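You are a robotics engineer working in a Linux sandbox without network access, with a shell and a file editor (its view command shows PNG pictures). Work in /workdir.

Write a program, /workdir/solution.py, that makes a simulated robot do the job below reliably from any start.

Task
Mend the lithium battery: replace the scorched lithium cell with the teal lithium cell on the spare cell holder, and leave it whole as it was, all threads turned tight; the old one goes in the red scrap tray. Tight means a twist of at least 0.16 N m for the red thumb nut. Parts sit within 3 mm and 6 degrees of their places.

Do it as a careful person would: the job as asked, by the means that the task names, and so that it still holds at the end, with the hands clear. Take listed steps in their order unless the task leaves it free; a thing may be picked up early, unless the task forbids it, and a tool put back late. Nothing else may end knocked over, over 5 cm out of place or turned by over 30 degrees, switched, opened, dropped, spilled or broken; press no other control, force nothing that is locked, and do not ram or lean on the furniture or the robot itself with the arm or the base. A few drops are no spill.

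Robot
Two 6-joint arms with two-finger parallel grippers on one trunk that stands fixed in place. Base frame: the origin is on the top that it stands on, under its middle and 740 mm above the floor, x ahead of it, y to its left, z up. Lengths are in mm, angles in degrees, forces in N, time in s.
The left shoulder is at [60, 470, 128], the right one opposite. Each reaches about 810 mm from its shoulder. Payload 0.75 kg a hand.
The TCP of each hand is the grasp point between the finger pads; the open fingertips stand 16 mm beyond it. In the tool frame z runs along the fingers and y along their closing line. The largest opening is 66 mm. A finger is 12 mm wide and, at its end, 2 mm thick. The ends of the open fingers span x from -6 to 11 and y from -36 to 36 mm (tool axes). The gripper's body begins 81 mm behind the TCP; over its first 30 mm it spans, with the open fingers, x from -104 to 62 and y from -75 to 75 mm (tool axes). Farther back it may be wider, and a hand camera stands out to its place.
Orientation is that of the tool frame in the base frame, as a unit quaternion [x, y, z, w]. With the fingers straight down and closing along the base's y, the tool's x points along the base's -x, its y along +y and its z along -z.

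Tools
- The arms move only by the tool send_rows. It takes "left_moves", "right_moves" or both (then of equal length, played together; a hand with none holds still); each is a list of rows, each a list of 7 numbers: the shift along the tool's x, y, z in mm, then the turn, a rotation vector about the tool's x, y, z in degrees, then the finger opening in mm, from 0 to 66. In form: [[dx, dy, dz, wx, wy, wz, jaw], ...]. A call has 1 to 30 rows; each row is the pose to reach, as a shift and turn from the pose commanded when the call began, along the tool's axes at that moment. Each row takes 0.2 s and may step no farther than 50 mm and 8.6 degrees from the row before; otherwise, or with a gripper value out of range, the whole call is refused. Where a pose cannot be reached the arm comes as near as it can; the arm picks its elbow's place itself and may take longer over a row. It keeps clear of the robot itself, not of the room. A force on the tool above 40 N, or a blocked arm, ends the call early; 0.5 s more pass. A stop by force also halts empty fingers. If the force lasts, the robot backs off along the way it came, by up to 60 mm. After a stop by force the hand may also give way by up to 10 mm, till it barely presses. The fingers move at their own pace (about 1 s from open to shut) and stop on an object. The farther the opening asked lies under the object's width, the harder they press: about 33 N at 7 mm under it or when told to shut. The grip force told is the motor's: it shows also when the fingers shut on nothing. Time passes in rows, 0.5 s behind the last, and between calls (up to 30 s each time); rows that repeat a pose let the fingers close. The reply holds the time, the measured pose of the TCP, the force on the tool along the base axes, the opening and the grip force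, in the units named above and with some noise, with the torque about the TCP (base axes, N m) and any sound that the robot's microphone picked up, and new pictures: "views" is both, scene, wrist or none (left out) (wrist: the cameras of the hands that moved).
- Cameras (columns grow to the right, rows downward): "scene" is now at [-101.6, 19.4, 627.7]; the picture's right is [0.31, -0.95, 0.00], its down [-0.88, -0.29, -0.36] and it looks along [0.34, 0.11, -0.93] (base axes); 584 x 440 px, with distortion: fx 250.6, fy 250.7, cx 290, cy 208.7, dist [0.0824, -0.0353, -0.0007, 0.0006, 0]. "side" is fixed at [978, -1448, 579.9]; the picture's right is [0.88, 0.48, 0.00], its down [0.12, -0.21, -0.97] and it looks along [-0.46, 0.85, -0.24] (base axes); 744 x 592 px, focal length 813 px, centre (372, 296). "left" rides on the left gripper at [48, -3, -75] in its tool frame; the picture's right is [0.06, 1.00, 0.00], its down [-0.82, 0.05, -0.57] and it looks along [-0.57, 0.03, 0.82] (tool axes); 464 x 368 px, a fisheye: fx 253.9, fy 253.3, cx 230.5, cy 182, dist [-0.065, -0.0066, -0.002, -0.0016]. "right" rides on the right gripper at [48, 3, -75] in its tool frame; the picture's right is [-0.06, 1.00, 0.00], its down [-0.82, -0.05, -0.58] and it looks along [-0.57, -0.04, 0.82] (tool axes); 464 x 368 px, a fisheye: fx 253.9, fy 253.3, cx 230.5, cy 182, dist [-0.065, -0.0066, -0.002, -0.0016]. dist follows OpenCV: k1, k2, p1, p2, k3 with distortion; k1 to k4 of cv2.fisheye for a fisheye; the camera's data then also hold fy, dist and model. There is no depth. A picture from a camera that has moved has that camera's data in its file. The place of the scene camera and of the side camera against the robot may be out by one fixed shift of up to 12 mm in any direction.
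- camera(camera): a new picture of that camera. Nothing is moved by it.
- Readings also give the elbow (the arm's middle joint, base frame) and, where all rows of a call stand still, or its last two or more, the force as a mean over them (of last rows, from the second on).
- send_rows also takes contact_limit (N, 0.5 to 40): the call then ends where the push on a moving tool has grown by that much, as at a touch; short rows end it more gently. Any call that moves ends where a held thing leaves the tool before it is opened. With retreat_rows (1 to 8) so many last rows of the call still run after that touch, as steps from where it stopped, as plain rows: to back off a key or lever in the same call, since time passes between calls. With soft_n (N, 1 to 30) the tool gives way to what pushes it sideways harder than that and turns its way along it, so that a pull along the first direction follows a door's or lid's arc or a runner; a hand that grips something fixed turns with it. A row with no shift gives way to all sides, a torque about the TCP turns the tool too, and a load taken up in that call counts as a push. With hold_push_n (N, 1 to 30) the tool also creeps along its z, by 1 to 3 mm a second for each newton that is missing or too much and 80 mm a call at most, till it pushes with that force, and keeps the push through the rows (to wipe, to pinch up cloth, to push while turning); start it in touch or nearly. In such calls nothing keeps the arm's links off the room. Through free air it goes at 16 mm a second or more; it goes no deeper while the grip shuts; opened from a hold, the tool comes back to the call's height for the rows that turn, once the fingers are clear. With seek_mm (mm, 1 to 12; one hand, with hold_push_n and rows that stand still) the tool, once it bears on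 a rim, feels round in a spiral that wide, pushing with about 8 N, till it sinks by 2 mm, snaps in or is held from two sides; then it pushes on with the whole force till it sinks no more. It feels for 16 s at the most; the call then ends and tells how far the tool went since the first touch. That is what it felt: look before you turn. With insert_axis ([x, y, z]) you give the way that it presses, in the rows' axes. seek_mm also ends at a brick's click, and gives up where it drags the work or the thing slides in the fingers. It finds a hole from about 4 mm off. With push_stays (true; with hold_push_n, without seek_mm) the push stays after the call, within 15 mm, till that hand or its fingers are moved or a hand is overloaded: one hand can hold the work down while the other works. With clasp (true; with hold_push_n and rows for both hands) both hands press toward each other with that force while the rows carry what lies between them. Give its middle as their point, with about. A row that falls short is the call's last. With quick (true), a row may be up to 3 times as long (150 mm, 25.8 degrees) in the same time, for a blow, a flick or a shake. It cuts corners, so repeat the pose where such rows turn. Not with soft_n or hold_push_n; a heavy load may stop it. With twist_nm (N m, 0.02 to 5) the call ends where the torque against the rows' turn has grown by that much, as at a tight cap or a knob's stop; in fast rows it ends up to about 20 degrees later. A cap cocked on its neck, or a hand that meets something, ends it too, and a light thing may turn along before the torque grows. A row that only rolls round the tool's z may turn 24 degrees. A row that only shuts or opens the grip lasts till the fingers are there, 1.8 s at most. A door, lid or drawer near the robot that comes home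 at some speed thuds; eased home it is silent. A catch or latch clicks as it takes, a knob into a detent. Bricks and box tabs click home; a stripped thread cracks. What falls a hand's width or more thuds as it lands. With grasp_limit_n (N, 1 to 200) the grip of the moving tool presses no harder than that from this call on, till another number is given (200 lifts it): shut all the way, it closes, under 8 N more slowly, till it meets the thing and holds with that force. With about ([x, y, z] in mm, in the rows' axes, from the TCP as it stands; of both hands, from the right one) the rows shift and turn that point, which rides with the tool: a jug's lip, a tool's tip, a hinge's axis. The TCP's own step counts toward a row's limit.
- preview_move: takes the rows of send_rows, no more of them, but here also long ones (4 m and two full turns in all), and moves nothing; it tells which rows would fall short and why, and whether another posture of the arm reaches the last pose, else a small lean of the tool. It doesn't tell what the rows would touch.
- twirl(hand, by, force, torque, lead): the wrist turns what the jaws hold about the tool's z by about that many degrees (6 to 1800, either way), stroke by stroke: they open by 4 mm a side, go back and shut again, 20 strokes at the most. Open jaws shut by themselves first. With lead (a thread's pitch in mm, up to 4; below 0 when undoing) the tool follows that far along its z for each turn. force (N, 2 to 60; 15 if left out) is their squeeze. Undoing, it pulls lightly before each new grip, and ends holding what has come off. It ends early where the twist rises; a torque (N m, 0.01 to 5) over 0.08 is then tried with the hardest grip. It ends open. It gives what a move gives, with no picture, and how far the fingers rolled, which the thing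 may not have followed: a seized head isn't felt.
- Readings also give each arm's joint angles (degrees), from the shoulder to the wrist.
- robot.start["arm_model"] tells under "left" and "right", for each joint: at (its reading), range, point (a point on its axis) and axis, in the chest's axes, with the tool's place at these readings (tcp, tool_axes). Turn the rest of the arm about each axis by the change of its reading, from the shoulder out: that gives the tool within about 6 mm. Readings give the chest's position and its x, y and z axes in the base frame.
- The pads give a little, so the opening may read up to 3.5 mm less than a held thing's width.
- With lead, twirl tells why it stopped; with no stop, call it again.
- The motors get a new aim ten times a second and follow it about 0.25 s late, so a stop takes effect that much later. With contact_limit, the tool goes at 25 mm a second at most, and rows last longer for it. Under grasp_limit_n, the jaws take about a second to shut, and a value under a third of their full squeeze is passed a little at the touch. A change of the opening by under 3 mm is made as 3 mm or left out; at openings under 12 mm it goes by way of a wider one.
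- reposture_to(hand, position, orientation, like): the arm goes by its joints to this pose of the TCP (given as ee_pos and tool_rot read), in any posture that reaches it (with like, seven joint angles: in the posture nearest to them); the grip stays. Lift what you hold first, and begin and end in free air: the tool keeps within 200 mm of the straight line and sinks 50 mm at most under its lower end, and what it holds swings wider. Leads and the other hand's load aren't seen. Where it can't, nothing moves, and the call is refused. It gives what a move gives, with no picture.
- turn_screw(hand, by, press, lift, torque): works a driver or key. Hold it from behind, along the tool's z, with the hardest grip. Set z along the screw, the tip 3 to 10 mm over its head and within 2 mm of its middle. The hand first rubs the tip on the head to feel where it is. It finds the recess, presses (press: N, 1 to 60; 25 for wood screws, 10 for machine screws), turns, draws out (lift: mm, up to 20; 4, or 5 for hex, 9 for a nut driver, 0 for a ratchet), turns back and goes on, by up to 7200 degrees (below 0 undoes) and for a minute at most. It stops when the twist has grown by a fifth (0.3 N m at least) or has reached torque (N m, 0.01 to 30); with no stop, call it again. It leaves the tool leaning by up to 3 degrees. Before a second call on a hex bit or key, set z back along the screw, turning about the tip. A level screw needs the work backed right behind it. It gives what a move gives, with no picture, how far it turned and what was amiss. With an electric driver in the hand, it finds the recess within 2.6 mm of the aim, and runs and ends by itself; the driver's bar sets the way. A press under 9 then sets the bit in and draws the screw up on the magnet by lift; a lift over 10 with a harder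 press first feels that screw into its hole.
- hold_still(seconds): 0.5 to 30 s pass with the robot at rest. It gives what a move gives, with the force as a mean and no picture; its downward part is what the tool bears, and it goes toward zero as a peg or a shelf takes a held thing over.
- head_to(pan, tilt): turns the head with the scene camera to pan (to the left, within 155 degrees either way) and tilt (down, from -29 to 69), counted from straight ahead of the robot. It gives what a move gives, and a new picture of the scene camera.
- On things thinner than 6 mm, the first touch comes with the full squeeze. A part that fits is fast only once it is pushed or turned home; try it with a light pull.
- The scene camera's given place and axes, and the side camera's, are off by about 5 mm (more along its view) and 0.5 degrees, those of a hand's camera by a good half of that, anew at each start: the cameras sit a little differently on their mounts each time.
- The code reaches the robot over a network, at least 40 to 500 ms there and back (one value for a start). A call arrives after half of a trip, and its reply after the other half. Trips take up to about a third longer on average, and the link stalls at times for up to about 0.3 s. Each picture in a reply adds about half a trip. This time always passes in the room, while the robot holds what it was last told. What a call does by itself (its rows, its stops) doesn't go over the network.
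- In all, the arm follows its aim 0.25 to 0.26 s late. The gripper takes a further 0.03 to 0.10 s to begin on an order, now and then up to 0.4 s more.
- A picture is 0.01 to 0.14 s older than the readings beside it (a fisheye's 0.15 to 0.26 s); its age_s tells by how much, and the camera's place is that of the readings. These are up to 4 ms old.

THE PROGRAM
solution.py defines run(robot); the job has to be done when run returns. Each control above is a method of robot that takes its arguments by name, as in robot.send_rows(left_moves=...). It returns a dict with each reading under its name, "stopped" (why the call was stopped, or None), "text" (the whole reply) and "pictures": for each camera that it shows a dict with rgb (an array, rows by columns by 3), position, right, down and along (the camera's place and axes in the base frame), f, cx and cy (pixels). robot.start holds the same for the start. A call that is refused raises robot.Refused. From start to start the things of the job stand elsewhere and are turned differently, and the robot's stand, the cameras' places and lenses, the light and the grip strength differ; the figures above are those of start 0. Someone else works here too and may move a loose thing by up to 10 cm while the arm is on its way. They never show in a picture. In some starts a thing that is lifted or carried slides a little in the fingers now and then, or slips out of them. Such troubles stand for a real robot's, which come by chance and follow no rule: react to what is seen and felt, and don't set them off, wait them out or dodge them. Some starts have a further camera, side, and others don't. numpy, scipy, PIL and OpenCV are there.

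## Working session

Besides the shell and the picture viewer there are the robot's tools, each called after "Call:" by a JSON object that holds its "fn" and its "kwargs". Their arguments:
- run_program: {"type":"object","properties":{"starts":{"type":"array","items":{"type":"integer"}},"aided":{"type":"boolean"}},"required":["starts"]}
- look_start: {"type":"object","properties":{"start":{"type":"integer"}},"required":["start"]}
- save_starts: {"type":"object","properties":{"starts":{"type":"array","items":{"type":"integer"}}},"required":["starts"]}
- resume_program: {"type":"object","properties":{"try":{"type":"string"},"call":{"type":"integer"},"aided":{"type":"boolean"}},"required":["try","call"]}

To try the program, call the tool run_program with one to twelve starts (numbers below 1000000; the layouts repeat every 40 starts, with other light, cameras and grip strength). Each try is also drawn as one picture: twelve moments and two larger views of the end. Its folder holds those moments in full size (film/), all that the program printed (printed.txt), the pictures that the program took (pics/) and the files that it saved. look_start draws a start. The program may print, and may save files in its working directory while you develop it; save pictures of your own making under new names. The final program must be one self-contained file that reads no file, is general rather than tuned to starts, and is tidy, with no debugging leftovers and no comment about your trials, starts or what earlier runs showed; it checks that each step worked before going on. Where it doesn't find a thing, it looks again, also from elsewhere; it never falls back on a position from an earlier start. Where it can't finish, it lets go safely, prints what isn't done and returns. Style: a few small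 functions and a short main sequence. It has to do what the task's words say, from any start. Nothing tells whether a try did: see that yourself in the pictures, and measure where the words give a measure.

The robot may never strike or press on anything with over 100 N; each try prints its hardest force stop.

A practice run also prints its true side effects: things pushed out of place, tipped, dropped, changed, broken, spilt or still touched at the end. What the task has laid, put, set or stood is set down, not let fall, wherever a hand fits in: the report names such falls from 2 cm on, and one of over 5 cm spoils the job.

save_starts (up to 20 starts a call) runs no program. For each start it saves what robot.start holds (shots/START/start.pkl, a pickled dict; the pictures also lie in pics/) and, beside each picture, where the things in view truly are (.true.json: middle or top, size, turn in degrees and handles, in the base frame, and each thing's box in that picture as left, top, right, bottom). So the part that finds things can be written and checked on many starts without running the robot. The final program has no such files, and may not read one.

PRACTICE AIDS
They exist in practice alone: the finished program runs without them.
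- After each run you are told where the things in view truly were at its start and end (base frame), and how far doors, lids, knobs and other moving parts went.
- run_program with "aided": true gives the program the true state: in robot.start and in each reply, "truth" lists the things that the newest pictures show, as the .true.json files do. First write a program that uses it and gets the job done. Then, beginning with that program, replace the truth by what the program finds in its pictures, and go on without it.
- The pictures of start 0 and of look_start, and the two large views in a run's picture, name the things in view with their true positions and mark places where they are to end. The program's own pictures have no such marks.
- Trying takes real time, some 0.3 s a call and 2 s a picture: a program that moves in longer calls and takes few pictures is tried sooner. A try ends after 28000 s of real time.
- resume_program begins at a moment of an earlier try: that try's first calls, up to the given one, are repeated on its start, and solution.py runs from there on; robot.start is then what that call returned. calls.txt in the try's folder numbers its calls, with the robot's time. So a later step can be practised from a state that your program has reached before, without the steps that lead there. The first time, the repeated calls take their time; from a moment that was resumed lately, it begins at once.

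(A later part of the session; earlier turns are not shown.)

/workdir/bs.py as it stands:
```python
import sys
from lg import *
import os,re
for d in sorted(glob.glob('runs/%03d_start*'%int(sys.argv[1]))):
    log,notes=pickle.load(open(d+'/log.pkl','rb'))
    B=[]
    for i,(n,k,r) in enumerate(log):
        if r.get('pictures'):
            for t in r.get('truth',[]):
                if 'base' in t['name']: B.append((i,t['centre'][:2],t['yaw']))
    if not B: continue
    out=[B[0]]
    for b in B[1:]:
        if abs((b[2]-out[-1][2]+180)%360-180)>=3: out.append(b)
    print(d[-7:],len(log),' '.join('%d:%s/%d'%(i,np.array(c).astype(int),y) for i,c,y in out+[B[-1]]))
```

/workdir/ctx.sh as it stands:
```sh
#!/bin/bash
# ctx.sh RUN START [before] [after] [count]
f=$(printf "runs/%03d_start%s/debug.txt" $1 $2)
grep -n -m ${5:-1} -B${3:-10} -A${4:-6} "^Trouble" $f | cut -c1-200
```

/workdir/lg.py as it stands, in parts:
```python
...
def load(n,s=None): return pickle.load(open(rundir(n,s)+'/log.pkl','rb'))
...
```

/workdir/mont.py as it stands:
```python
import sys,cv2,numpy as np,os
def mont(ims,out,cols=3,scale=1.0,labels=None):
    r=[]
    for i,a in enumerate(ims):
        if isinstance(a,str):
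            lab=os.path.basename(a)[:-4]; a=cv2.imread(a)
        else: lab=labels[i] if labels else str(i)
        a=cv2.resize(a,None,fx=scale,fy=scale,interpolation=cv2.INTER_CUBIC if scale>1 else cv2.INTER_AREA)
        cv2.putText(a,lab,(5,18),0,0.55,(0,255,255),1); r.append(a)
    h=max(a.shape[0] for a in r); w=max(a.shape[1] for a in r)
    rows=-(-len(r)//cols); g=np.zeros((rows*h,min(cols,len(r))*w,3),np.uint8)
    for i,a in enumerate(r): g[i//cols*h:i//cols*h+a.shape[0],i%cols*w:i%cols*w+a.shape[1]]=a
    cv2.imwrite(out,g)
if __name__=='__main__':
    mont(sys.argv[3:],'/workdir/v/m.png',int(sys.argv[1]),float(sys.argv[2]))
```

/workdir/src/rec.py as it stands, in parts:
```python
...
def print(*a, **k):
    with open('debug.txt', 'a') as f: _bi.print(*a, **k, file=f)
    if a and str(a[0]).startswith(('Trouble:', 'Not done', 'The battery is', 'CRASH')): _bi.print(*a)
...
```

Call:
{"fn": "run_program", "kwargs": {"starts": [69,46,81,82,83,84,85,86], "aided": true}}

```text
start 69: the program ran to its end; ended at 1466 s after 630 calls; force stops 1, the hardest at 40 N; side effects: none; picture: runs/046_start69/film.png
truly, at the start (base frame, mm): battery base middle [125.0, 47.0, 52.0], turned -111.0 degrees; teal lithium cell middle [137.0, 76.0, 41.0], turned -111.0 degrees; teal lithium cell middle [129.0, 57.0, 41.0], turned -111.0 degrees; teal lithium cell middle [287.0, -243.0, 37.0], turned -109.0 degrees; teal lithium cell middle [114.0, 17.0, 41.0], turned -111.0 degrees; grey battery hood middle [125.0, 47.0, 78.0], turned -111.0 degrees; red thumb nut middle [147.0, 103.0, 102.0], turned -111.0 degrees; red thumb nut middle [104.0, -9.0, 102.0], turned -111.0 degrees; scorched lithium cell middle [122.0, 37.0, 41.0], turned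 -111.0 degrees; red scrap tray top [242.0, 297.0, 4.0], turned -88.0 degrees; yellow polishing cloth middle [423.0, 360.0, 18.0], its own corners [[497.0, 340.0, 1.0], [512.0, 424.0, 7.0], [339.0, 337.0, 1.0], [414.0, 234.0, 1.0]], 29% lying open; spare cell holder middle [287.0, -243.0, 11.0], turned -109.0 degrees; red scrap tray middle [242.0, 297.0, 14.0], turned -88.0 degrees
truly, at the end (base frame, mm): battery base middle [121.0, 41.0, 52.0], turned -110.0 degrees; teal lithium cell middle [132.0, 71.0, 41.0], turned -110.0 degrees; teal lithium cell middle [125.0, 51.0, 41.0], turned -111.0 degrees; teal lithium cell middle [117.0, 32.0, 41.0], turned -59.0 degrees; teal lithium cell middle [110.0, 12.0, 41.0], turned -110.0 degrees; grey battery hood middle [120.0, 42.0, 78.0], turned -110.0 degrees; red thumb nut middle [142.0, 98.0, 102.0], turned 162.0 degrees; red thumb nut middle [100.0, -15.0, 102.0], turned 36.0 degrees; scorched lithium cell middle [245.0, 299.0, 13.0], turned 2.0 degrees; red scrap tray top [242.0, 297.0, 4.0], turned -88.0 degrees; red scrap tray middle [242.0, 297.0, 14.0], turned -88.0 degrees; spare cell holder middle [286.0, -245.0, 11.0], turned -110.0 degrees; yellow polishing cloth middle [423.0, 360.0, 18.0], its own corners [[497.0, 340.0, 1.0], [512.0, 424.0, 7.0], [339.0, 337.0, 1.0], [414.0, 234.0, 1.0]], 29% lying open
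Trouble: the right hand does not get to [131.  66. 168.]
Trouble: the hood is not where it was
The battery is mended.

start 46: the program ran to its end; ended at 1317 s after 565 calls; force stops 0; side effects: none; picture: runs/046_start46/film.png
truly, at the start (base frame, mm): battery base middle [201.0, 75.0, 52.0], turned -65.0 degrees; teal lithium cell middle [188.0, 104.0, 41.0], turned -65.0 degrees; teal lithium cell middle [197.0, 85.0, 41.0], turned -65.0 degrees; teal lithium cell middle [218.0, -169.0, 33.0], turned 142.0 degrees; teal lithium cell middle [215.0, 47.0, 41.0], turned -65.0 degrees; grey battery hood middle [201.0, 75.0, 78.0], turned -65.0 degrees; red thumb nut middle [176.0, 129.0, 102.0], turned -65.0 degrees; red thumb nut middle [227.0, 21.0, 102.0], turned -65.0 degrees; scorched lithium cell middle [206.0, 66.0, 41.0], turned -65.0 degrees; red scrap tray top [210.0, 366.0, 4.0], turned -94.0 degrees; yellow polishing cloth middle [373.0, 460.0, 18.0], its own corners [[447.0, 440.0, 1.0], [462.0, 524.0, 7.0], [289.0, 437.0, 1.0], [364.0, 334.0, 1.0]], 29% lying open; red scrap tray middle [210.0, 366.0, 14.0], turned -94.0 degrees; battery leaflet middle [411.0, 28.0, 133.0], turned -87.0 degrees
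truly, at the end (base frame, mm): battery base middle [203.0, 76.0, 52.0], turned -64.0 degrees; teal lithium cell middle [189.0, 104.0, 41.0], turned -62.0 degrees; teal lithium cell middle [199.0, 85.0, 41.0], turned -64.0 degrees; teal lithium cell middle [207.0, 66.0, 41.0], turned -166.0 degrees; teal lithium cell middle [217.0, 47.0, 41.0], turned -66.0 degrees; orange cell spacer middle [203.0, 75.0, 71.0], turned -64.0 degrees; grey battery hood middle [119.0, 207.0, 18.0], turned -120.0 degrees; red thumb nut middle [36.0, 195.0, 7.0], turned 112.0 degrees; red thumb nut middle [226.0, 243.0, 7.0], turned 174.0 degrees; scorched lithium cell middle [225.0, 366.0, 13.0], turned -17.0 degrees; red scrap tray top [210.0, 366.0, 4.0], turned -94.0 degrees; red scrap tray middle [210.0, 366.0, 14.0], turned -94.0 degrees; yellow polishing cloth middle [373.0, 460.0, 18.0], its own corners [[447.0, 440.0, 1.0], [462.0, 524.0, 7.0], [289.0, 437.0, 1.0], [364.0, 334.0, 1.0]], 29% lying open; spare cell holder middle [225.0, -77.0, 11.0], turned -93.0 degrees
Trouble: the battery is not where it was
Trouble: the battery is nowhere to be seen
Trouble: the battery is nowhere to be seen
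Trouble: the battery is nowhere to be seen
Trouble: the battery is nowhere to be seen
Not done: fit the hood, fasten the nut, fasten the nut

start 81: the program ran to its end; ended at 1139 s after 468 calls; force stops 0; side effects: none; picture: runs/046_start81/film.png
truly, at the start (base frame, mm): battery base middle [266.0, -79.0, 52.0], turned -112.0 degrees; teal lithium cell middle [278.0, -49.0, 41.0], turned -112.0 degrees; teal lithium cell middle [270.0, -69.0, 41.0], turned -112.0 degrees; teal lithium cell middle [233.0, -273.0, 33.0], turned 140.0 degrees; teal lithium cell middle [255.0, -108.0, 41.0], turned -112.0 degrees; grey battery hood middle [266.0, -79.0, 78.0], turned -112.0 degrees; red thumb nut middle [288.0, -23.0, 102.0], turned -112.0 degrees; red thumb nut middle [244.0, -134.0, 102.0], turned -112.0 degrees; scorched lithium cell middle [263.0, -88.0, 41.0], turned -112.0 degrees; red scrap tray top [241.0, 162.0, 4.0], turned -81.0 degrees; spare cell holder middle [293.0, -240.0, 11.0], turned -96.0 degrees; battery leaflet middle [459.0, -59.0, 133.0], turned -88.0 degrees; red scrap tray middle [241.0, 162.0, 14.0], turned -81.0 degrees; yellow polishing cloth middle [423.0, 310.0, 18.0], its own corners [[497.0, 290.0, 1.0], [512.0, 374.0, 7.0], [339.0, 288.0, 1.0], [414.0, 185.0, 1.0]], 29% lying open
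truly, at the end (base frame, mm): battery base middle [264.0, -80.0, 52.0], turned -112.0 degrees; teal lithium cell middle [276.0, -51.0, 41.0], turned -112.0 degrees; teal lithium cell middle [268.0, -70.0, 41.0], turned -112.0 degrees; teal lithium cell middle [260.0, -90.0, 41.0], turned 157.0 degrees; teal lithium cell middle [253.0, -109.0, 41.0], turned -112.0 degrees; orange cell spacer middle [264.0, -80.0, 70.0], turned -112.0 degrees; blue contact board middle [265.0, -80.0, 82.0], turned -111.0 degrees; grey battery hood middle [265.0, -80.0, 78.0], turned -111.0 degrees; red thumb nut middle [286.0, -24.0, 102.0], turned -175.0 degrees; red thumb nut middle [242.0, -136.0, 102.0], turned -123.0 degrees; scorched lithium cell middle [242.0, 163.0, 13.0], turned 172.0 degrees; red scrap tray top [241.0, 162.0, 4.0], turned -81.0 degrees; spare cell holder middle [293.0, -240.0, 11.0], turned -96.0 degrees; yellow polishing cloth middle [423.0, 310.0, 18.0], its own corners [[497.0, 290.0, 1.0], [512.0, 374.0, 7.0], [339.0, 288.0, 1.0], [414.0, 185.0, 1.0]], 29% lying open; red scrap tray middle [241.0, 162.0, 14.0], turned -81.0 degrees
The battery is mended.

start 82: the program ran to its end; ended at 1337 s after 483 calls; force stops 0; side effects: none; picture: runs/046_start82/film.png
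truly, at the start (base frame, mm): battery base middle [164.0, 17.0, 52.0], turned -137.0 degrees; teal lithium cell middle [187.0, 38.0, 41.0], turned -137.0 degrees; teal lithium cell middle [172.0, 24.0, 41.0], turned -137.0 degrees; teal lithium cell middle [230.0, -263.0, 37.0], turned -94.0 degrees; teal lithium cell middle [141.0, -5.0, 41.0], turned -137.0 degrees; grey battery hood middle [164.0, 17.0, 78.0], turned -137.0 degrees; red thumb nut middle [208.0, 58.0, 102.0], turned -137.0 degrees; red thumb nut middle [120.0, -24.0, 102.0], turned -137.0 degrees; scorched lithium cell middle [156.0, 10.0, 41.0], turned -137.0 degrees; red scrap tray top [194.0, 197.0, 4.0], turned -93.0 degrees; battery leaflet middle [393.0, -133.0, 133.0], turned -93.0 degrees; red scrap tray middle [194.0, 197.0, 14.0], turned -93.0 degrees; spare cell holder middle [230.0, -263.0, 11.0], turned -94.0 degrees; yellow polishing cloth middle [373.0, 310.0, 18.0], its own corners [[447.0, 290.0, 1.0], [462.0, 374.0, 7.0], [289.0, 288.0, 1.0], [364.0, 185.0, 1.0]], 29% lying open
truly, at the end (base frame, mm): battery base middle [162.0, 20.0, 52.0], turned -137.0 degrees; teal lithium cell middle [185.0, 41.0, 41.0], turned -137.0 degrees; teal lithium cell middle [170.0, 27.0, 41.0], turned -137.0 degrees; teal lithium cell middle [155.0, 12.0, 41.0], turned -121.0 degrees; teal lithium cell middle [139.0, -2.0, 41.0], turned -137.0 degrees; grey battery hood middle [162.0, 20.0, 78.0], turned -137.0 degrees; red thumb nut middle [206.0, 61.0, 102.0], turned 157.0 degrees; red thumb nut middle [119.0, -21.0, 102.0], turned -54.0 degrees; scorched lithium cell middle [195.0, 201.0, 13.0], turned -64.0 degrees; red scrap tray top [194.0, 197.0, 4.0], turned -93.0 degrees;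 spare cell holder middle [229.0, -263.0, 11.0], turned -94.0 degrees; yellow polishing cloth middle [373.0, 310.0, 18.0], its own corners [[447.0, 290.0, 1.0], [462.0, 374.0, 7.0], [289.0, 288.0, 1.0], [364.0, 185.0, 1.0]], 29% lying open; red scrap tray middle [194.0, 197.0, 14.0], turned -93.0 degrees; battery leaflet middle [416.0, -136.0, 133.0], turned -99.0 degrees
The battery is mended.

start 83: the program ran to its end; ended at 1068 s after 466 calls; force stops 0; side effects: none; picture: runs/046_start83/film.png
truly, at the start (base frame, mm): battery base middle [188.0, -25.0, 52.0], turned -49.0 degrees; teal lithium cell middle [168.0, -1.0, 41.0], turned -49.0 degrees; teal lithium cell middle [181.0, -17.0, 41.0], turned -49.0 degrees; teal lithium cell middle [243.0, -268.0, 33.0], turned -115.0 degrees; teal lithium cell middle [209.0, -48.0, 41.0], turned -49.0 degrees; grey battery hood middle [188.0, -25.0, 78.0], turned -49.0 degrees; red thumb nut middle [149.0, 20.0, 102.0], turned -49.0 degrees; red thumb nut middle [228.0, -70.0, 102.0], turned -49.0 degrees; scorched lithium cell middle [195.0, -33.0, 41.0], turned -49.0 degrees; red scrap tray top [261.0, 230.0, 4.0], turned -80.0 degrees; red scrap tray middle [261.0, 230.0, 14.0], turned -80.0 degrees; battery leaflet middle [433.0, -78.0, 133.0], turned -97.0 degrees; spare cell holder middle [268.0, -192.0, 11.0], turned -97.0 degrees; yellow polishing cloth middle [423.0, 360.0, 18.0], its own corners [[497.0, 340.0, 1.0], [512.0, 424.0, 7.0], [339.0, 338.0, 1.0], [414.0, 235.0, 1.0]], 29% lying open
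truly, at the end (base frame, mm): battery base middle [187.0, -24.0, 52.0], turned -53.0 degrees; teal lithium cell middle [168.0, 1.0, 41.0], turned -53.0 degrees; teal lithium cell middle [181.0, -16.0, 41.0], turned -53.0 degrees; teal lithium cell middle [193.0, -32.0, 41.0], turned -5.0 degrees; teal lithium cell middle [206.0, -49.0, 41.0], turned -53.0 degrees; grey battery hood middle [187.0, -24.0, 78.0], turned -53.0 degrees; red thumb nut middle [150.0, 23.0, 102.0], turned -81.0 degrees; red thumb nut middle [223.0, -72.0, 102.0], turned -109.0 degrees; scorched lithium cell middle [263.0, 237.0, 13.0], turned -6.0 degrees; red scrap tray top [261.0, 230.0, 4.0], turned -80.0 degrees; red scrap tray middle [261.0, 230.0, 14.0], turned -80.0 degrees; yellow polishing cloth middle [423.0, 360.0, 18.0], its own corners [[497.0, 340.0, 1.0], [512.0, 424.0, 7.0], [339.0, 338.0, 1.0], [414.0, 235.0, 1.0]], 29% lying open; spare cell holder middle [268.0, -192.0, 11.0], turned -97.0 degrees; battery leaflet middle [433.0, -78.0, 133.0], turned -97.0 degrees
The battery is mended.

start 84: the program ran to its end; ended at 1154 s after 480 calls; force stops 0; side effects: none; picture: runs/046_start84/film.png
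truly, at the start (base frame, mm): battery base middle [236.0, -119.0, 52.0], turned -124.0 degrees; teal lithium cell middle [253.0, -93.0, 41.0], turned -124.0 degrees; teal lithium cell middle [242.0, -111.0, 41.0], turned -124.0 degrees; teal lithium cell middle [188.0, -240.0, 33.0], turned -177.0 degrees; teal lithium cell middle [218.0, -146.0, 41.0], turned -124.0 degrees; grey battery hood middle [236.0, -119.0, 78.0], turned -124.0 degrees; red thumb nut middle [269.0, -70.0, 102.0], turned -124.0 degrees; red thumb nut middle [203.0, -169.0, 102.0], turned -124.0 degrees; scorched lithium cell middle [230.0, -128.0, 41.0], turned -124.0 degrees; red scrap tray top [196.0, 200.0, 4.0], turned -85.0 degrees; yellow polishing cloth middle [373.0, 310.0, 18.0], its own corners [[447.0, 290.0, 1.0], [462.0, 374.0, 7.0], [289.0, 288.0, 1.0], [364.0, 185.0, 1.0]], 29% lying open; spare cell holder middle [229.0, -309.0, 11.0], turned -97.0 degrees; battery leaflet middle [463.0, -55.0, 133.0], turned -89.0 degrees; red scrap tray middle [196.0, 200.0, 14.0], turned -85.0 degrees
truly, at the end (base frame, mm): battery base middle [235.0, -124.0, 52.0], turned -129.0 degrees; teal lithium cell middle [254.0, -100.0, 41.0], turned -129.0 degrees; teal lithium cell middle [241.0, -116.0, 41.0], turned -129.0 degrees; teal lithium cell middle [228.0, -133.0, 41.0], turned 176.0 degrees; teal lithium cell middle [215.0, -149.0, 41.0], turned -129.0 degrees; orange cell spacer middle [235.0, -124.0, 70.0], turned -129.0 degrees; blue contact board middle [235.0, -124.0, 82.0], turned -129.0 degrees; grey battery hood middle [235.0, -124.0, 78.0], turned -129.0 degrees; red thumb nut middle [272.0, -78.0, 102.0], turned 83.0 degrees; red thumb nut middle [197.0, -171.0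, 102.0], turned 170.0 degrees; scorched lithium cell middle [164.0, 200.0, 13.0], turned 16.0 degrees; red scrap tray top [196.0, 200.0, 4.0], turned -85.0 degrees; spare cell holder middle [229.0, -309.0, 11.0], turned -97.0 degrees; yellow polishing cloth middle [373.0, 310.0, 18.0], its own corners [[447.0, 290.0, 1.0], [462.0, 374.0, 7.0], [289.0, 288.0, 1.0], [364.0, 185.0, 1.0]], 29% lying open; red scrap tray middle [196.0, 200.0, 14.0], turned -85.0 degrees
The battery is mended.

start 85: the program ran to its end; ended at 1239 s after 494 calls; force stops 0; side effects: none; picture: runs/046_start85/film.png
truly, at the start (base frame, mm): battery base middle [270.0, 138.0, 52.0], turned -74.0 degrees; teal lithium cell middle [262.0, 168.0, 41.0], turned -74.0 degrees; teal lithium cell middle [267.0, 148.0, 41.0], turned -74.0 degrees; teal lithium cell middle [337.0, -74.0, 33.0], turned -15.0 degrees; teal lithium cell middle [279.0, 108.0, 41.0], turned -74.0 degrees; grey battery hood middle [270.0, 138.0, 78.0], turned -74.0 degrees; red thumb nut middle [254.0, 196.0, 102.0], turned -74.0 degrees; red thumb nut middle [286.0, 80.0, 102.0], turned -74.0 degrees; scorched lithium cell middle [273.0, 128.0, 41.0], turned -74.0 degrees; red scrap tray top [249.0, 348.0, 4.0], turned -78.0 degrees; yellow polishing cloth middle [423.0, 460.0, 18.0], its own corners [[497.0, 440.0, 1.0], [512.0, 524.0, 7.0], [339.0, 437.0, 1.0], [414.0, 334.0, 1.0]], 29% lying open; red scrap tray middle [249.0, 348.0, 14.0], turned -78.0 degrees; spare cell holder middle [280.0, -140.0, 11.0], turned -106.0 degrees
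truly, at the end (base frame, mm): battery base middle [256.0, 132.0, 52.0], turned -62.0 degrees; teal lithium cell middle [242.0, 160.0, 41.0], turned -62.0 degrees; teal lithium cell middle [251.0, 141.0, 41.0], turned -62.0 degrees; teal lithium cell middle [261.0, 123.0, 41.0], turned -8.0 degrees; teal lithium cell middle [271.0, 104.0, 41.0], turned -62.0 degrees; grey battery hood middle [257.0, 131.0, 78.0], turned -63.0 degrees; red thumb nut middle [228.0, 185.0, 102.0], turned -96.0 degrees; red thumb nut middle [284.0, 79.0, 102.0], turned -106.0 degrees; scorched lithium cell middle [247.0, 349.0, 13.0], turned 131.0 degrees; red scrap tray top [249.0, 348.0, 4.0], turned -78.0 degrees; red scrap tray middle [249.0, 348.0, 14.0], turned -78.0 degrees; yellow polishing cloth middle [423.0, 460.0, 18.0], its own corners [[497.0, 440.0, 1.0], [512.0, 524.0, 7.0], [339.0, 437.0, 1.0], [414.0, 334.0, 1.0]], 29% lying open; spare cell holder middle [280.0, -140.0, 11.0], turned -106.0 degrees
The battery is mended.

start 86: the program ran to its end; ended at 1252 s after 487 calls; force stops 0; side effects: none; picture: runs/046_start86/film.png
truly, at the start (base frame, mm): battery base middle [201.0, 75.0, 52.0], turned -65.0 degrees; teal lithium cell middle [188.0, 104.0, 41.0], turned -65.0 degrees; teal lithium cell middle [197.0, 85.0, 41.0], turned -65.0 degrees; teal lithium cell middle [218.0, -169.0, 33.0], turned 142.0 degrees; teal lithium cell middle [215.0, 47.0, 41.0], turned -65.0 degrees; grey battery hood middle [201.0, 75.0, 78.0], turned -65.0 degrees; red thumb nut middle [176.0, 129.0, 102.0], turned -65.0 degrees; red thumb nut middle [227.0, 21.0, 102.0], turned -65.0 degrees; scorched lithium cell middle [206.0, 66.0, 41.0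], turned -65.0 degrees; red scrap tray top [210.0, 366.0, 4.0], turned -94.0 degrees; yellow polishing cloth middle [373.0, 460.0, 18.0], its own corners [[447.0, 440.0, 1.0], [462.0, 524.0, 7.0], [289.0, 437.0, 1.0], [364.0, 334.0, 1.0]], 29% lying open; red scrap tray middle [210.0, 366.0, 14.0], turned -94.0 degrees; battery leaflet middle [411.0, 28.0, 133.0], turned -87.0 degrees
truly, at the end (base frame, mm): battery base middle [197.0, 79.0, 52.0], turned -69.0 degrees; teal lithium cell middle [186.0, 109.0, 41.0], turned -69.0 degrees; teal lithium cell middle [194.0, 89.0, 41.0], turned -69.0 degrees; teal lithium cell middle [201.0, 70.0, 41.0], turned -170.0 degrees; teal lithium cell middle [209.0, 50.0, 41.0], turned -69.0 degrees; grey battery hood middle [198.0, 80.0, 78.0], turned -69.0 degrees; red thumb nut middle [176.0, 136.0, 102.0], turned -115.0 degrees; red thumb nut middle [219.0, 23.0, 102.0], turned 45.0 degrees; scorched lithium cell middle [210.0, 376.0, 13.0], turned 11.0 degrees; red scrap tray top [210.0, 366.0, 4.0], turned -94.0 degrees; red scrap tray middle [210.0, 366.0, 14.0], turned -94.0 degrees; yellow polishing cloth middle [373.0, 460.0, 18.0], its own corners [[447.0, 440.0, 1.0], [462.0, 524.0, 7.0], [289.0, 437.0, 1.0], [364.0, 334.0, 1.0]], 29% lying open; spare cell holder middle [225.0, -77.0, 11.0], turned -93.0 degrees
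The battery is mended.
```

```bash
cd /workdir; grep -n "== 10" -A70 runs/046_start46/debug.txt | cut -c1-220
```

```text
121:== 10 fit the board call 279 t=657
122-   sight board 25 board [-0.7  0.2  0.4 -0.3] 0.82
123-   sight board 5 board [ 0.6 -0.  -0.2  0.1] 0.77
124-   hold board [ 0.3 -0.6  0.7 -0.2 -0.7  0.1] z 23.8 0.79 16.8 px 2.5 true [ 6  2 -1] t1/1
125-   sight battery 25 battery [-0.1 -0.3 -0.   0. ] 0.97
126-   sight battery 6 battery [-0.1 -0.4 -0.  -0. ] 0.98
127-   hold board [ 0.1  0.1  0.1  0.2 -0.1 -0. ] z 23.8 0.78 16.8 px 0.4 true [ 8  3 -2] t1/1
128-   gate 104 [-0.1  0.2] [ 0.3 -0.2  0.1] at 99.8 true 99 t0
129-   gate 104 [-0.1  0.2] [0.4 0.  0.1] at 95.2 true 94 t0
130-   gate 81 [ 0.7 -0.1] [ 0.4 -0.5  0.2] at 74.4 true 73 t0
131-   hold board [ 0.  -0.1 -1.   0.1 -0.1 -0.1] z 24.8 0.92 16.8 px 1.5 true [7 2 0] t0/0
132-   sight board 6 battery [ 0.3  0.5 -0.   0.1] 0.89
133-   seat board [-0.1 -0.  -0.3 -0.2  0.1  0. ] 0.95 true [7 2 0] t0/0
134-== 11 fit the hood call 309 t=704
135-   sight hood 25 hood [ 0.2 -0.   0.3 -0.2] 0.74
136-   sight hood 5 hood [-0.4  0.1 -0.4  0.2] 0.93
137-   hold hood [ 0.2 -1.  -0.5  0.1 -0.2 -0.3] z 32.1 0.92 40.9 px 5.0 true [7 2 0] t0/0
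138-   sight battery 25 battery [-0.1 -0.6 -0.  -0.2] 0.91
139-   sight battery 6 battery [ 0.1 -0.  -0.  -0.1] 0.97
140-   hold hood [-0. -0. -0. -0. -0.  0.] z 32.1 0.94 40.9 px 0.1 true [ 7  3 -1] t0/0
141-   gate 104 [-0.3  0.3] [-0.8  0.1  0.1] at 94.1 true 89 t1
142-   gate 68 [ 0.8 -0. ] [ 0.7 -0.7  0.2] at 63.6 true 59 t0
143-   gate 68 [ 0.8 -0. ] [ 0.7 -0.7  0.1] at 63.6 true 59 t0
144-   gate 68 [ 0.8 -0. ] [ 0.5 -0.7  0.1] at 63.5 true 59 t0
145-   sight battery 6 battery [10.   3.  -0.  -0.1] 0.37
146-Trouble: the battery is not where it was
147-   at call 338 t=754
148-   spot hood left [112 204   0] 60 25.587599 17.6
149-   hold hood [ 0.3 -0.  -3.8 -0.  -0.4  0.1] z 35.9 0.99 40.9 px 7.0 true [6 2 0] t0/1
150-   sight hood 8 hood [0.6 0.5 0.5 0.2] 0.87
151-scene battery [(0.27, array([-56.,  -8.,   0.]))]
152-scene battery [(0.26, array([-120.,  -96.,    0.]))]
153-scene battery [(0.27, array([-116.,   96.,    0.]))]
154-   confirm battery [] [203.0, 76.0] 0.0 y-64.0 t0
155-   confirm battery [] [203.0, 76.0] 0.0 y-64.0 t0
156-   confirm battery [] [203.0, 76.0] 0.0 y-64.0 t0
157-   confirm battery [] [119.0, 207.0] 0.0 y-120.0 t0
158-   confirm battery [] [119.0, 207.0] 0.0 y-120.0 t0
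159-   confirm battery [] [203.0, 76.0] 0.0 y-64.0 t0
160-   confirm battery [] [203.0, 76.0] 0.0 y-64.0 t0
161-   confirm battery [] [119.0, 207.0] 0.0 y-120.0 t0
162-   confirm battery [] [411.0, 28.0] 0.0 y-87.0 t0
163-   confirm battery [] [119.0, 207.0] 0.0 y-120.0 t0
164-   confirm battery [] [119.0, 207.0] 0.0 y-120.0 t0
165-   confirm battery [] [203.0, 76.0] 0.0 y-64.0 t0
166-   confirm battery [] [119.0, 207.0] 0.0 y-120.0 t0
167-   confirm battery [] [411.0, 28.0] 0.0 y-87.0 t0
168-   confirm battery [] [203.0, 76.0] 0.0 y-64.0 t0
169-   confirm battery [] [411.0, 28.0] 0.0 y-87.0 t0
170-   confirm battery [] [203.0, 76.0] 0.0 y-64.0 t0
171-Trouble: the battery is nowhere to be seen
172-   at call 404 t=909
173-scene battery [(0.27, array([-76.,   0.,   0.]))]
174-scene battery [(0.25, array([-116.,  -92.,    0.]))]
175-scene battery [(0.27, array([-44.,  32.,   0.]))]
176-   confirm battery [] [203.0, 76.0] 0.0 y-64.0 t0
177-   confirm battery [] [203.0, 76.0] 0.0 y-64.0 t0
178-   confirm battery [] [203.0, 76.0] 0.0 y-64.0 t0
179-   confirm battery [] [119.0, 207.0] 0.0 y-120.0 t0
180-   confirm battery [] [119.0, 207.0] 0.0 y-120.0 t0
181-   confirm battery [] [203.0, 76.0] 0.0 y-64.0 t0
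182-   confirm battery [] [203.0, 76.0] 0.0 y-64.0 t0
183-   confirm battery [] [119.0, 207.0] 0.0 y-120.0 t0
184-   confirm battery [] [411.0, 28.0] 0.0 y-87.0 t0
185-   confirm battery [] [119.0, 207.0] 0.0 y-120.0 t0
186-   confirm battery [] [119.0, 207.0] 0.0 y-120.0 t0
187-   confirm battery [] [203.0, 76.0] 0.0 y-64.0 t0
188-   confirm battery [] [119.0, 207.0] 0.0 y-120.0 t0
189-   confirm battery [] [411.0, 28.0] 0.0 y-87.0 t0
190-   confirm battery [] [203.0, 76.0] 0.0 y-64.0 t0
191-   confirm battery [] [411.0, 28.0] 0.0 y-87.0 t0
```

View /workdir/runs/046_start46/film.png

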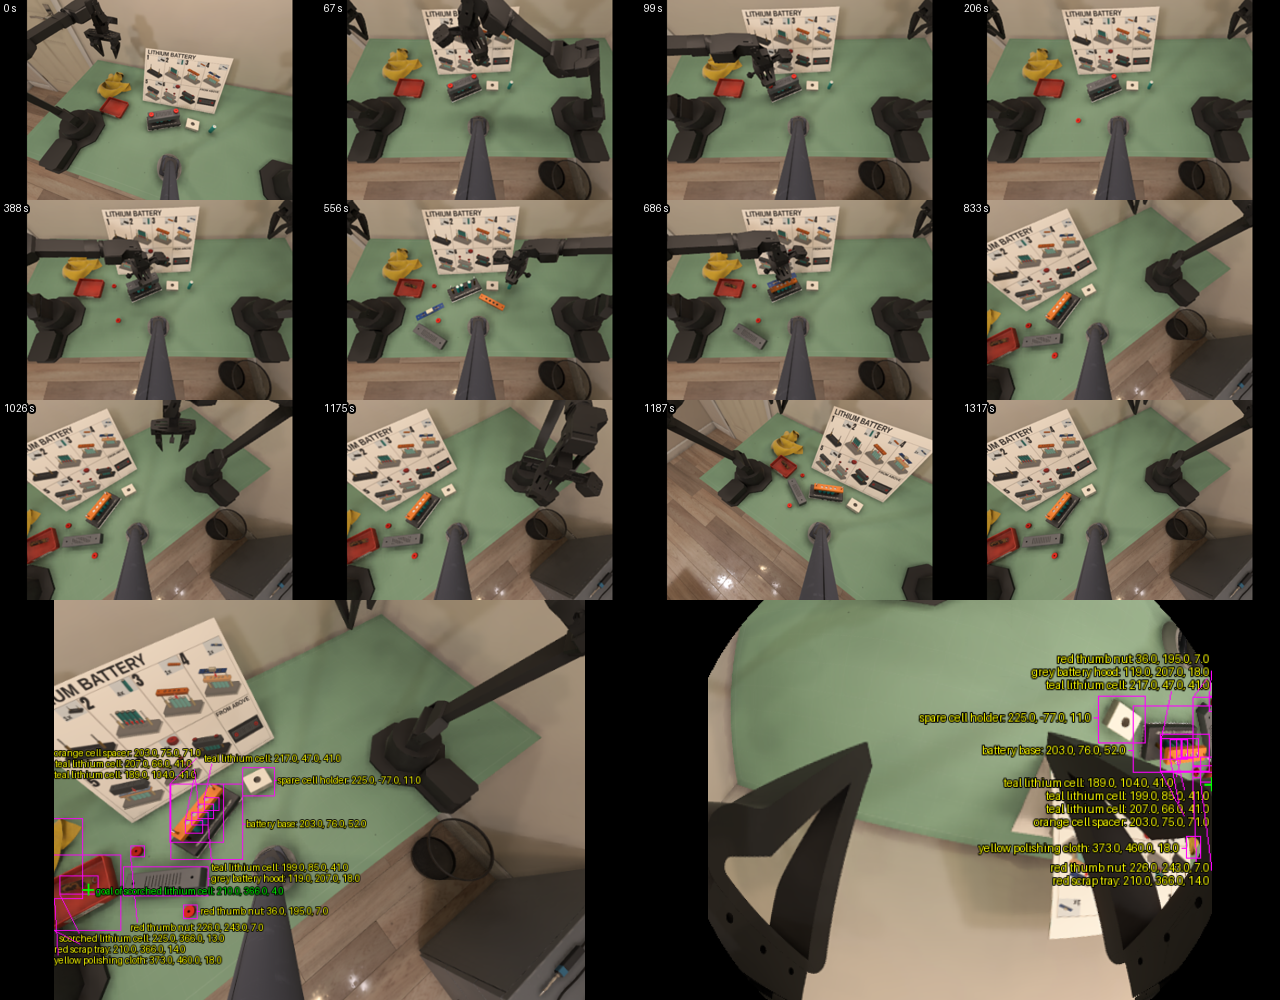

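```bash
cd /workdir && ./ctx.sh 46 69 8 14 2 | cut -c1-200; for s in 69 81 82 83 84 85 86; do echo "--- $s"; grep -A200 "== 12" runs/046_start$s/debug.txt | grep -E "tighten|Trouble|SOUND|stroke 1 2.5" | cut -c1-170 ; done; python3 bs.py 46
```

```text
92-   sight tray 30 tray [-0.1  0.2  0.1  0.2] 0.94
93-   tray 0.08308308308308308
94-== 8 fit the spare cell call 226 t=645
95-   sight spare cell 25 spare cell [ 0.8 -0.9 -0.   0. ] 0.76
96-   sight spare cell 5 spare cell [ 0.1 -0.2  1.  -0. ] 0.57
97-   hold spare cell [ 2.1 -0.8  0.6  0.4 -0.9 -0. ] z 54.3 0.66 16.8 px 5.7 true [-2 -2  3] t1/1
98-   sight battery 25 battery [-0.9 -5.4  0.  -1.8] 0.74
99-   STOP stopped in row 4 (right hand): the force on the tool passed its limit at 40 N (the readings are from after the stop); th []
100:Trouble: the right hand does not get to [131.  66. 168.]
101-   at call 242 t=677
102-   spot spare cell right [136 -84   0] 80 28.0 17.7
103-   hold spare cell [-2.6  0.1  1.2 -0.   1.5 -0. ] z 53.1 0.74 16.8 px 3.9 true [-1 -2  2] t1/2
104-   sight spare cell 8 spare cell [ 0.3 -0.3 -1.   0. ] 0.63
105-   sight spare cell 25 spare cell [ 0.2 -0.6 -0.2  0. ] 0.76
106-   sight spare cell 5 spare cell [ 0.3  0.3 -0.4  0. ] 0.66
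107-   slid 0.30 0.69 [  0.1  -1.  -11.8   0.1   0.6   0. ]
108-   hold spare cell [  0.1  -1.  -11.8   0.1   0.6   0. ] z 64.5 0.59 16.8 px 20.1 true [-1 -2  3] t1/1
109-   sight battery 25 battery [-0.3  0.3  0.   0. ] 0.76
110-   sight battery 6 battery [0.1 0.  0.  0. ] 0.77
111-   hold spare cell [-2.2  1.2  1.1  0.8  1.3 -0. ] z 63.4 0.85 16.8 px 3.6 true [0 0 1] t0/2
112-   gate 73 [ 0.7 -0. ] [-1.2  0.  -0.1] at 63.1 true 64 t2
113-   gate 24 [ 0.6 -0.6] [-0.3  0.1  0. ] at 16.4 true 16 t2
114-   gate 16 [-0.3  0.1] [0.  0.1 0.1] at 8.5 true 8 t2
--
137-   gate 104 [-0.5  0. ] [-0.1 -0.9  0.1] at 94.8 true 93 t0
138-   gate 81 [-0.5 -0.3] [-0.6  0.2  0.1] at 74.5 true 73 t0
139-   hold board [-0.1  0.  -0.1 -0.1  0.3 -0. ] z 24.6 0.90 16.8 px 0.7 true [-1 -6 -1] t0/1
140-   sight board 6 battery [ 0.3 -0.1  0.   0.2] 0.69
141-   seat board [-0.6  0.1  1.3 -0.   0.5 -0.1] 0.89 true [-2 -6 -1] t0/0
142-== 11 fit the hood call 355 t=905
143-   sight hood 25 hood [ 1.  -0.6  0.2 -0.3] 0.70
144-   sight hood 5 hood [  1.  -10.1  -0.5  -0.2] 0.03
145:Trouble: the hood is not where it was
146-   at call 362 t=920
147-scene hood [(0.96, array([120., 276.,   0.]))]
148-   confirm hood [(0.97, 0.47, array([108.1, 265.6,  -0.1])), (0.3, 0.74, array([113.2, 264.9,   0.4]))] [114.0, 260.0] 0.0 y-101.0 t0
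149-   sight hood 25 hood [-0.4  0.5 -0.7 -0.2] 0.72
150-   sight hood 5 hood [-1.   0.4 -0.3  0.2] 0.87
151-   hold hood [-0.1  0.6  0.  -0.2  0.1 -0.2] z 31.5 0.99 40.9 px 2.2 true [ 3 -7  1] t0/1
152-   sight battery 25 battery [-0.5 -1.4  0.  -0.5] 0.78
153-   sight battery 6 battery [-0.2  0.2  0.  -0. ] 0.78
154-   hold hood [-0.1  0.  -0.1 -0.   0.  -0. ] z 31.6 1.00 40.9 px 0.2 true [-2 -7 -1] t1/0
155-   gate 104 [ 0.4 -0.3] [-0.4 -0.9  0.2] at 97.5 true 97 t0
156-   gate 68 [ 0.9 -0.4] [ 0.8 -0.4  0.1] at 61.0 true 60 t0
157-   hold hood [ 0.2  0.  -0.   0.  -0.4 -0. ] z 31.5 0.98 40.9 px 0.8 true [-1 -6 -1] t0/0
158-   sight hood 6 battery [0.9 0.6 0.  0.2] 0.91
159-   seat hood [ 0.6  0.1  0.9 -0.  -0.5 -0. ] 0.97 true [-1 -6 -1] t0/1
--- 69
   stroke 1 2.5 off [ 0.8 -1.  -0.1] z 99.9 m 0.68 z100 rel -146 tilt 0 base [125.0, 47.0] -110
   tighten drag 0.00 [ 9.3 10.3  4.2  7.2  3.1  6.3  7.6  3.3  6.2  6.4  4.4] Fz 4 22.9 22.9
   stroke 1 2.5 off [-0.9 -0.6 -0.2] z 99.8 m 0.68 z99 rel -71 tilt 0 base [124.0, 46.0] -110
   tighten drag 0.01 [ 0.5  2.4  5.5  4.4  8.1  7.1  8.1  7.1  7.7 10.9 -0. ] Fz -0 22.3 22.3
   stroke 1 2.5 off [ 1.4 -2.3  0. ] z 99.8 m 0.67 z99 rel 8 tilt 0 base [124.0, 44.0] -108
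   tighten drag 0.00 [ 3.1  3.4  7.5  4.4 11.3  9.4 10.3 10.3  8.3  7.4  5.1] Fz 0 22.9 22.9
   stroke 1 2.5 off [-0.  -3.7 -0.2] z 99.6 m 0.68 z99 rel 86 tilt 0 base [123.0, 41.0] -107
   tighten drag 0.01 [5.4 3.5 3.7 3.7 2.8 5.6 4.7 4.7 6.6 1.9 6.5] Fz 6 22.5 22.5
   stroke 1 2.5 off [ 0.4 -1.8 -0.5] z 98.8 m 0.73 z98 rel 122 tilt 0 base [123.0, 39.0] -107
   tighten drag 0.02 [ 1.2 -0.7  2.3  4.3  3.2  7.8  5.7  2.5  1.6  3.4  5.3] Fz 1 22.7 22.7
   stroke 1 2.5 off [-6.8  2.2 -0.5] z 96.1 m 0.68 z96 rel -168 tilt 0 base [120.0, 38.0] -109
   tighten drag 0.03 [19.4 14.6 34.3 25.   9.7 20.  34.7] Fz 1 22.7 22.5
   stroke 1 2.5 off [ 0.2 -0.1 -0.1] z 99.6 m 0.70 z99 rel -66 tilt 0 base [120.0, 38.0] -109
   tighten drag 0.00 [ 7.7 -2.1  7.5  8.7  3.4  3.7  9.4  1.7 11.5  9.2  9.1] Fz 3 22.9 22.9
   stroke 1 2.5 off [-1.9  2.4 -0.2] z 99.3 m 0.67 z99 rel 12 tilt 0 base [119.0, 40.0] -108
   tighten drag 0.01 [-0.9 -1.7 -0.5 -0.1  3.5  3.8  2.6  3.7 -1.   5.2  6.7] Fz 4 22.5 22.3
   stroke 1 2.5 off [ 4.6 -1.  -0.7] z 96.2 m 0.70 z96 rel 69 tilt 0 base [121.0, 40.0] -111
   tighten drag 0.02 [11.1 22.3 31.5 32.7] Fz 6 22.7 22.5
--- 81
   stroke 1 2.5 off [ 0.   0.1 -0.4] z 97.2 m 0.74 z96 rel 44 tilt 0 base [267.0, -80.0] -111
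   tighten drag 0.04 [-3.   7.   7.9  6.3 -0.7  4.3  0.5  0.7  0.9  8.3  1.1] Fz 4 22.4 22.4
   stroke 1 2.5 off [ 1.2  0.3 -0.5] z 96.4 m 0.73 z96 rel -2 tilt 0 base [268.0, -79.0] -111
   tighten drag 0.04 [13.8 11.2 19.5 19.9 30.2 31.3] Fz 5 22.8 22.4
   stroke 1 2.5 off [ 0.5  1.6 -1. ] z 97.1 m 0.67 z96 rel 50 tilt 0 base [264.0, -80.0] -111
   tighten drag 0.03 [ 2.4 18.5 30.4 26.1 32.3] Fz 12 22.8 22.4
--- 82
   stroke 1 2.5 off [-2.8  1.7 -0.3] z 95.8 m 0.78 z96 rel -102 tilt 0 base [162.0, 17.0] -138
   tighten drag 0.03 [24.3 37.9 37.8] Fz 0 22.6 22.6
   stroke 1 2.5 off [ 0.5  0.  -0.2] z 96.5 m 0.64 z96 rel 60 tilt 0 base [163.0, 19.0] -137
   tighten drag 0.04 [26.4 34.1] Fz 1 22.2 22.2
--- 83
   stroke 1 2.5 off [ 0.2  0.4 -0.5] z 96.9 m 0.66 z96 rel 48 tilt 0 base [188.0, -26.0] -50
   tighten drag 0.04 [15.2 31.9 36.7] Fz 2 22.8 22.4
   stroke 1 2.5 off [ 1.   1.5 -0.7] z 95.7 m 0.59 z96 rel 22 tilt 0 base [187.0, -26.0] -51
   tighten drag 0.04 [12.  10.5 14.3 33.2 37.5] Fz 0 22.6 22.3
--- 84
   stroke 1 2.5 off [-0.9 -0.5 -0.7] z 95.8 m 0.70 z96 rel 43 tilt 0 base [236.0, -123.0] -123
   tighten drag 0.03 [ 4.1 21.5 26.7 23.  34.6] Fz 7 22.8 22.3
   stroke 1 2.5 off [ 1.6 -0.3 -0.4] z 96.2 m 0.64 z96 rel 125 tilt 0 base [234.0, -124.0] -128
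   tighten drag 0.03 [12.2 20.3 22.5 29.4 33.6] Fz 2 22.8 22.3
--- 85
   stroke 1 2.5 off [-1.8 -1.9 -0.6] z 96.9 m 0.70 z96 rel 35 tilt 0 base [258.0, 128.0] -60
   tighten drag 0.03 [29.  27.8] Fz 1 22.3 22.5
   stroke 1 2.5 off [-0.   0.3 -0.3] z 96.6 m 0.78 z96 rel 17 tilt 0 base [257.0, 130.0] -61
   tighten drag 0.04 [ 5.5 10.4 25.6 27.7 40.9] Fz 2 22.9 22.3
--- 86
   stroke 1 2.5 off [-1.5 -0.6 -0.7] z 94.3 m 0.84 z95 rel -168 tilt 0 base [201.0, 76.0] -65
   tighten drag 0.04 [17.2 17.3 26.1 18.3 25.8 28.6 23.8 25.7 30.3] Fz -0 22.3 22.3
   stroke 1 2.5 off [ 0.  -0.1 -0.7] z 95.9 m 0.71 z96 rel 29 tilt 0 base [198.0, 78.0] -69
   tighten drag 0.04 [27.4 21.6  1.4 22.3 25.9 30. ] Fz 2 22.9 22.3
start46 566 0:[201  75]/-65 563:[203  76]/-64
start69 631 0:[125  47]/-111 463:[124  44]/-108 619:[121  40]/-111 629:[121  41]/-110
start81 469 0:[266 -79]/-112 465:[264 -80]/-112
start82 484 0:[164  17]/-137 481:[162  20]/-137
start83 467 0:[188 -25]/-49 465:[187 -24]/-53 465:[187 -24]/-53
start84 481 0:[ 236 -119]/-124 465:[ 233 -122]/-127 478:[ 235 -124]/-129
start85 495 0:[270 138]/-74 87:[267 135]/-71 411:[267 134]/-68 415:[263 132]/-64 417:[261 130]/-61 493:[256 132]/-62
start86 488 0:[201  75]/-65 432:[198  77]/-68 486:[197  79]/-69
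```

```bash
cd /workdir && cat tr.py bs.py | head -60; grep -A32 "== 12" runs/046_start85/debug.txt | cut -c1-170; python3 - <<'E'
from lg import *
log,notes=load(46,82)
last=None
for i,(n,k,r) in enumerate(log):
    for t in r.get('truth',[]):
        if 'leaflet' in t['name'] and 'centre' in t and r['pictures']:
            c=(t['centre'],t.get('yaw'))
            if c!=last: print(i,r['time'],c)
            last=c; li=i
E
```

```text
import sys
from lg import *
n,s,a,b=map(int,sys.argv[1:5]); keys=sys.argv[5].split(',')
log,notes=load(n,s)
for i in range(a,b):
    nm,k,r=log[i]
    side='left' if 'left_moves' in k else 'right'
    rows=k.get(side+'_moves',[])
    t=[x for x in r.get('truth',[]) if any(q in x['name'] for q in keys) and 'centre' in x]
    print(i,nm[:4],side[0],len(rows),np.array(rows[-1]).round().astype(int) if rows else '', 't%.0f'%r['time'],r[side+'_ee_pos'],r[side+'_width'],'F',np.round(r[side+'_wrist_force']).astype(int),(r['stopped'] or '')[:50],[(x['name'].split()[-1],np.array(x['centre']).astype(int).tolist(),x['yaw'],x['tilt']) for x in t], 'thud' if 'thud' in r['text'] else '')
import sys
from lg import *
import os,re
for d in sorted(glob.glob('runs/%03d_start*'%int(sys.argv[1]))):
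    log,notes=pickle.load(open(d+'/log.pkl','rb'))
    B=[]
    for i,(n,k,r) in enumerate(log):
        if r.get('pictures'):
            for t in r.get('truth',[]):
                if 'base' in t['name']: B.append((i,t['centre'][:2],t['yaw']))
    if not B: continue
    out=[B[0]]
    for b in B[1:]:
        if abs((b[2]-out[-1][2]+180)%360-180)>=3: out.append(b)
    print(d[-7:],len(log),' '.join('%d:%s/%d'%(i,np.array(c).astype(int),y) for i,c,y in out+[B[-1]]))
== 12 fasten the nut call 373 t=915
   sight nut 25 nut [ 0.4  0.1  0.1 -0. ] 0.99
   sight nut 5 nut [-0.4 -0.2 -0.4 -0. ] 0.94
   hold nut [-0.2  0.9  0.7  0.8  0.9 -0. ] z 18.9 0.91 22.9 px 1.9 true [-4  0  0] t0/1
   sight battery 25 battery [ 0.1  0.2 -0.   0.2] 0.73
   sight battery 6 battery [-0.4  0.2 -0.  -0.1] 0.76
   hold nut [-0.1 -0.   0.2 -0.5 -0.7  0. ] z 18.6 0.58 22.9 px 0.6 true [-4 -2  0] t1/1
   feel -0.6
   gate 104 [ 0.1 -0.1] [-1.1 -0.1 -0. ] at 104.1 true 104 t1
   gate 104 [ 0.1 -0.1] [-1.4 -0.2 -0.1] at 104.0 true 104 t1
   gate 104 [ 0.1 -0.1] [-1.6 -0.3 -0.1] at 104.0 true 103 t1
   sight battery 6 battery [-0.1 -0.1 -0.   0.1] 0.81
   hold nut [-0.  -0.   0.1 -0.4 -0.7  0. ] z 18.5 0.58 22.9 px 0.6 true [-4 -1  0] t2/1
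   feel -0.3
   gate 104 [-0.7  0. ] [ 0.8  0.1 -0.1] at 100.5 true 100 t0
   hold nut [ 0.9 -0.8 -1.4  0.2  0.2  0. ] z 20.0 0.68 22.7 px 2.0 true [-4 -3  1] t0/0
   stroke 1 0.0 off [0.5 0.3 0.3] z 99.1 m 0.61 z100 rel -66 tilt 0 base [267.0, 134.0] -68
      turned to 159 w 22.5 twist 0.06
   stroke 1 0.0 off [ 0.8 -0.7 -0.1] z 99.0 m 0.64 z99 rel -103 tilt 0 base [265.0, 133.0] -66
      turned to 159 w 22.9 twist 0.06
   stroke 1 0.0 off [ 0.8 -0.7 -0.5] z 98.5 m 0.66 z98 rel -141 tilt 0 base [263.0, 132.0] -64
      turned to 159 w 22.5 twist 0.03
   stroke 1 0.0 off [ 2.2 -0.8 -0.5] z 98.0 m 0.66 z98 rel 176 tilt 0 base [261.0, 130.0] -61
      turned to 159 w 22.5 twist 0.06
   stroke 1 0.0 off [ 1.1 -1.6 -0. ] z 98.0 m 0.63 z97 rel 139 tilt 0 base [259.0, 130.0] -60
      turned to 160 w 22.9 twist 0.09
   stroke 1 0.0 off [ 2.3 -1.2 -0.5] z 97.5 m 0.65 z96 rel 96 tilt 0 base [261.0, 131.0] -60
   STOP stopped in row 23 (left hand): the torque grew by the amount asked; the commanded pose is now the measured one []
      turned to 141 w 22.3 twist -0.23
   stroke 1 2.5 off [-1.8 -1.9 -0.6] z 96.9 m 0.70 z96 rel 35 tilt 0 base [258.0, 128.0] -60
   tighten drag 0.03 [29.  27.8] Fz 1 22.3 22.5
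   sight nut 30 battery [-10.9  -4.3  -0.    9.9] 0.78
   seat nut [ 0.7 -0.  -0.4  0.   0.1  0. ] 0.88 true [-4 -2  0] t0/0
0 0.0 ([393.0, -133.0, 133.0], -93.0)
169 541.1 ([409.0, -134.0, 133.0], -97.0)
174 551.5 ([416.0, -136.0, 133.0], -98.0)
316 881.2 ([416.0, -136.0, 133.0], -99.0)
```

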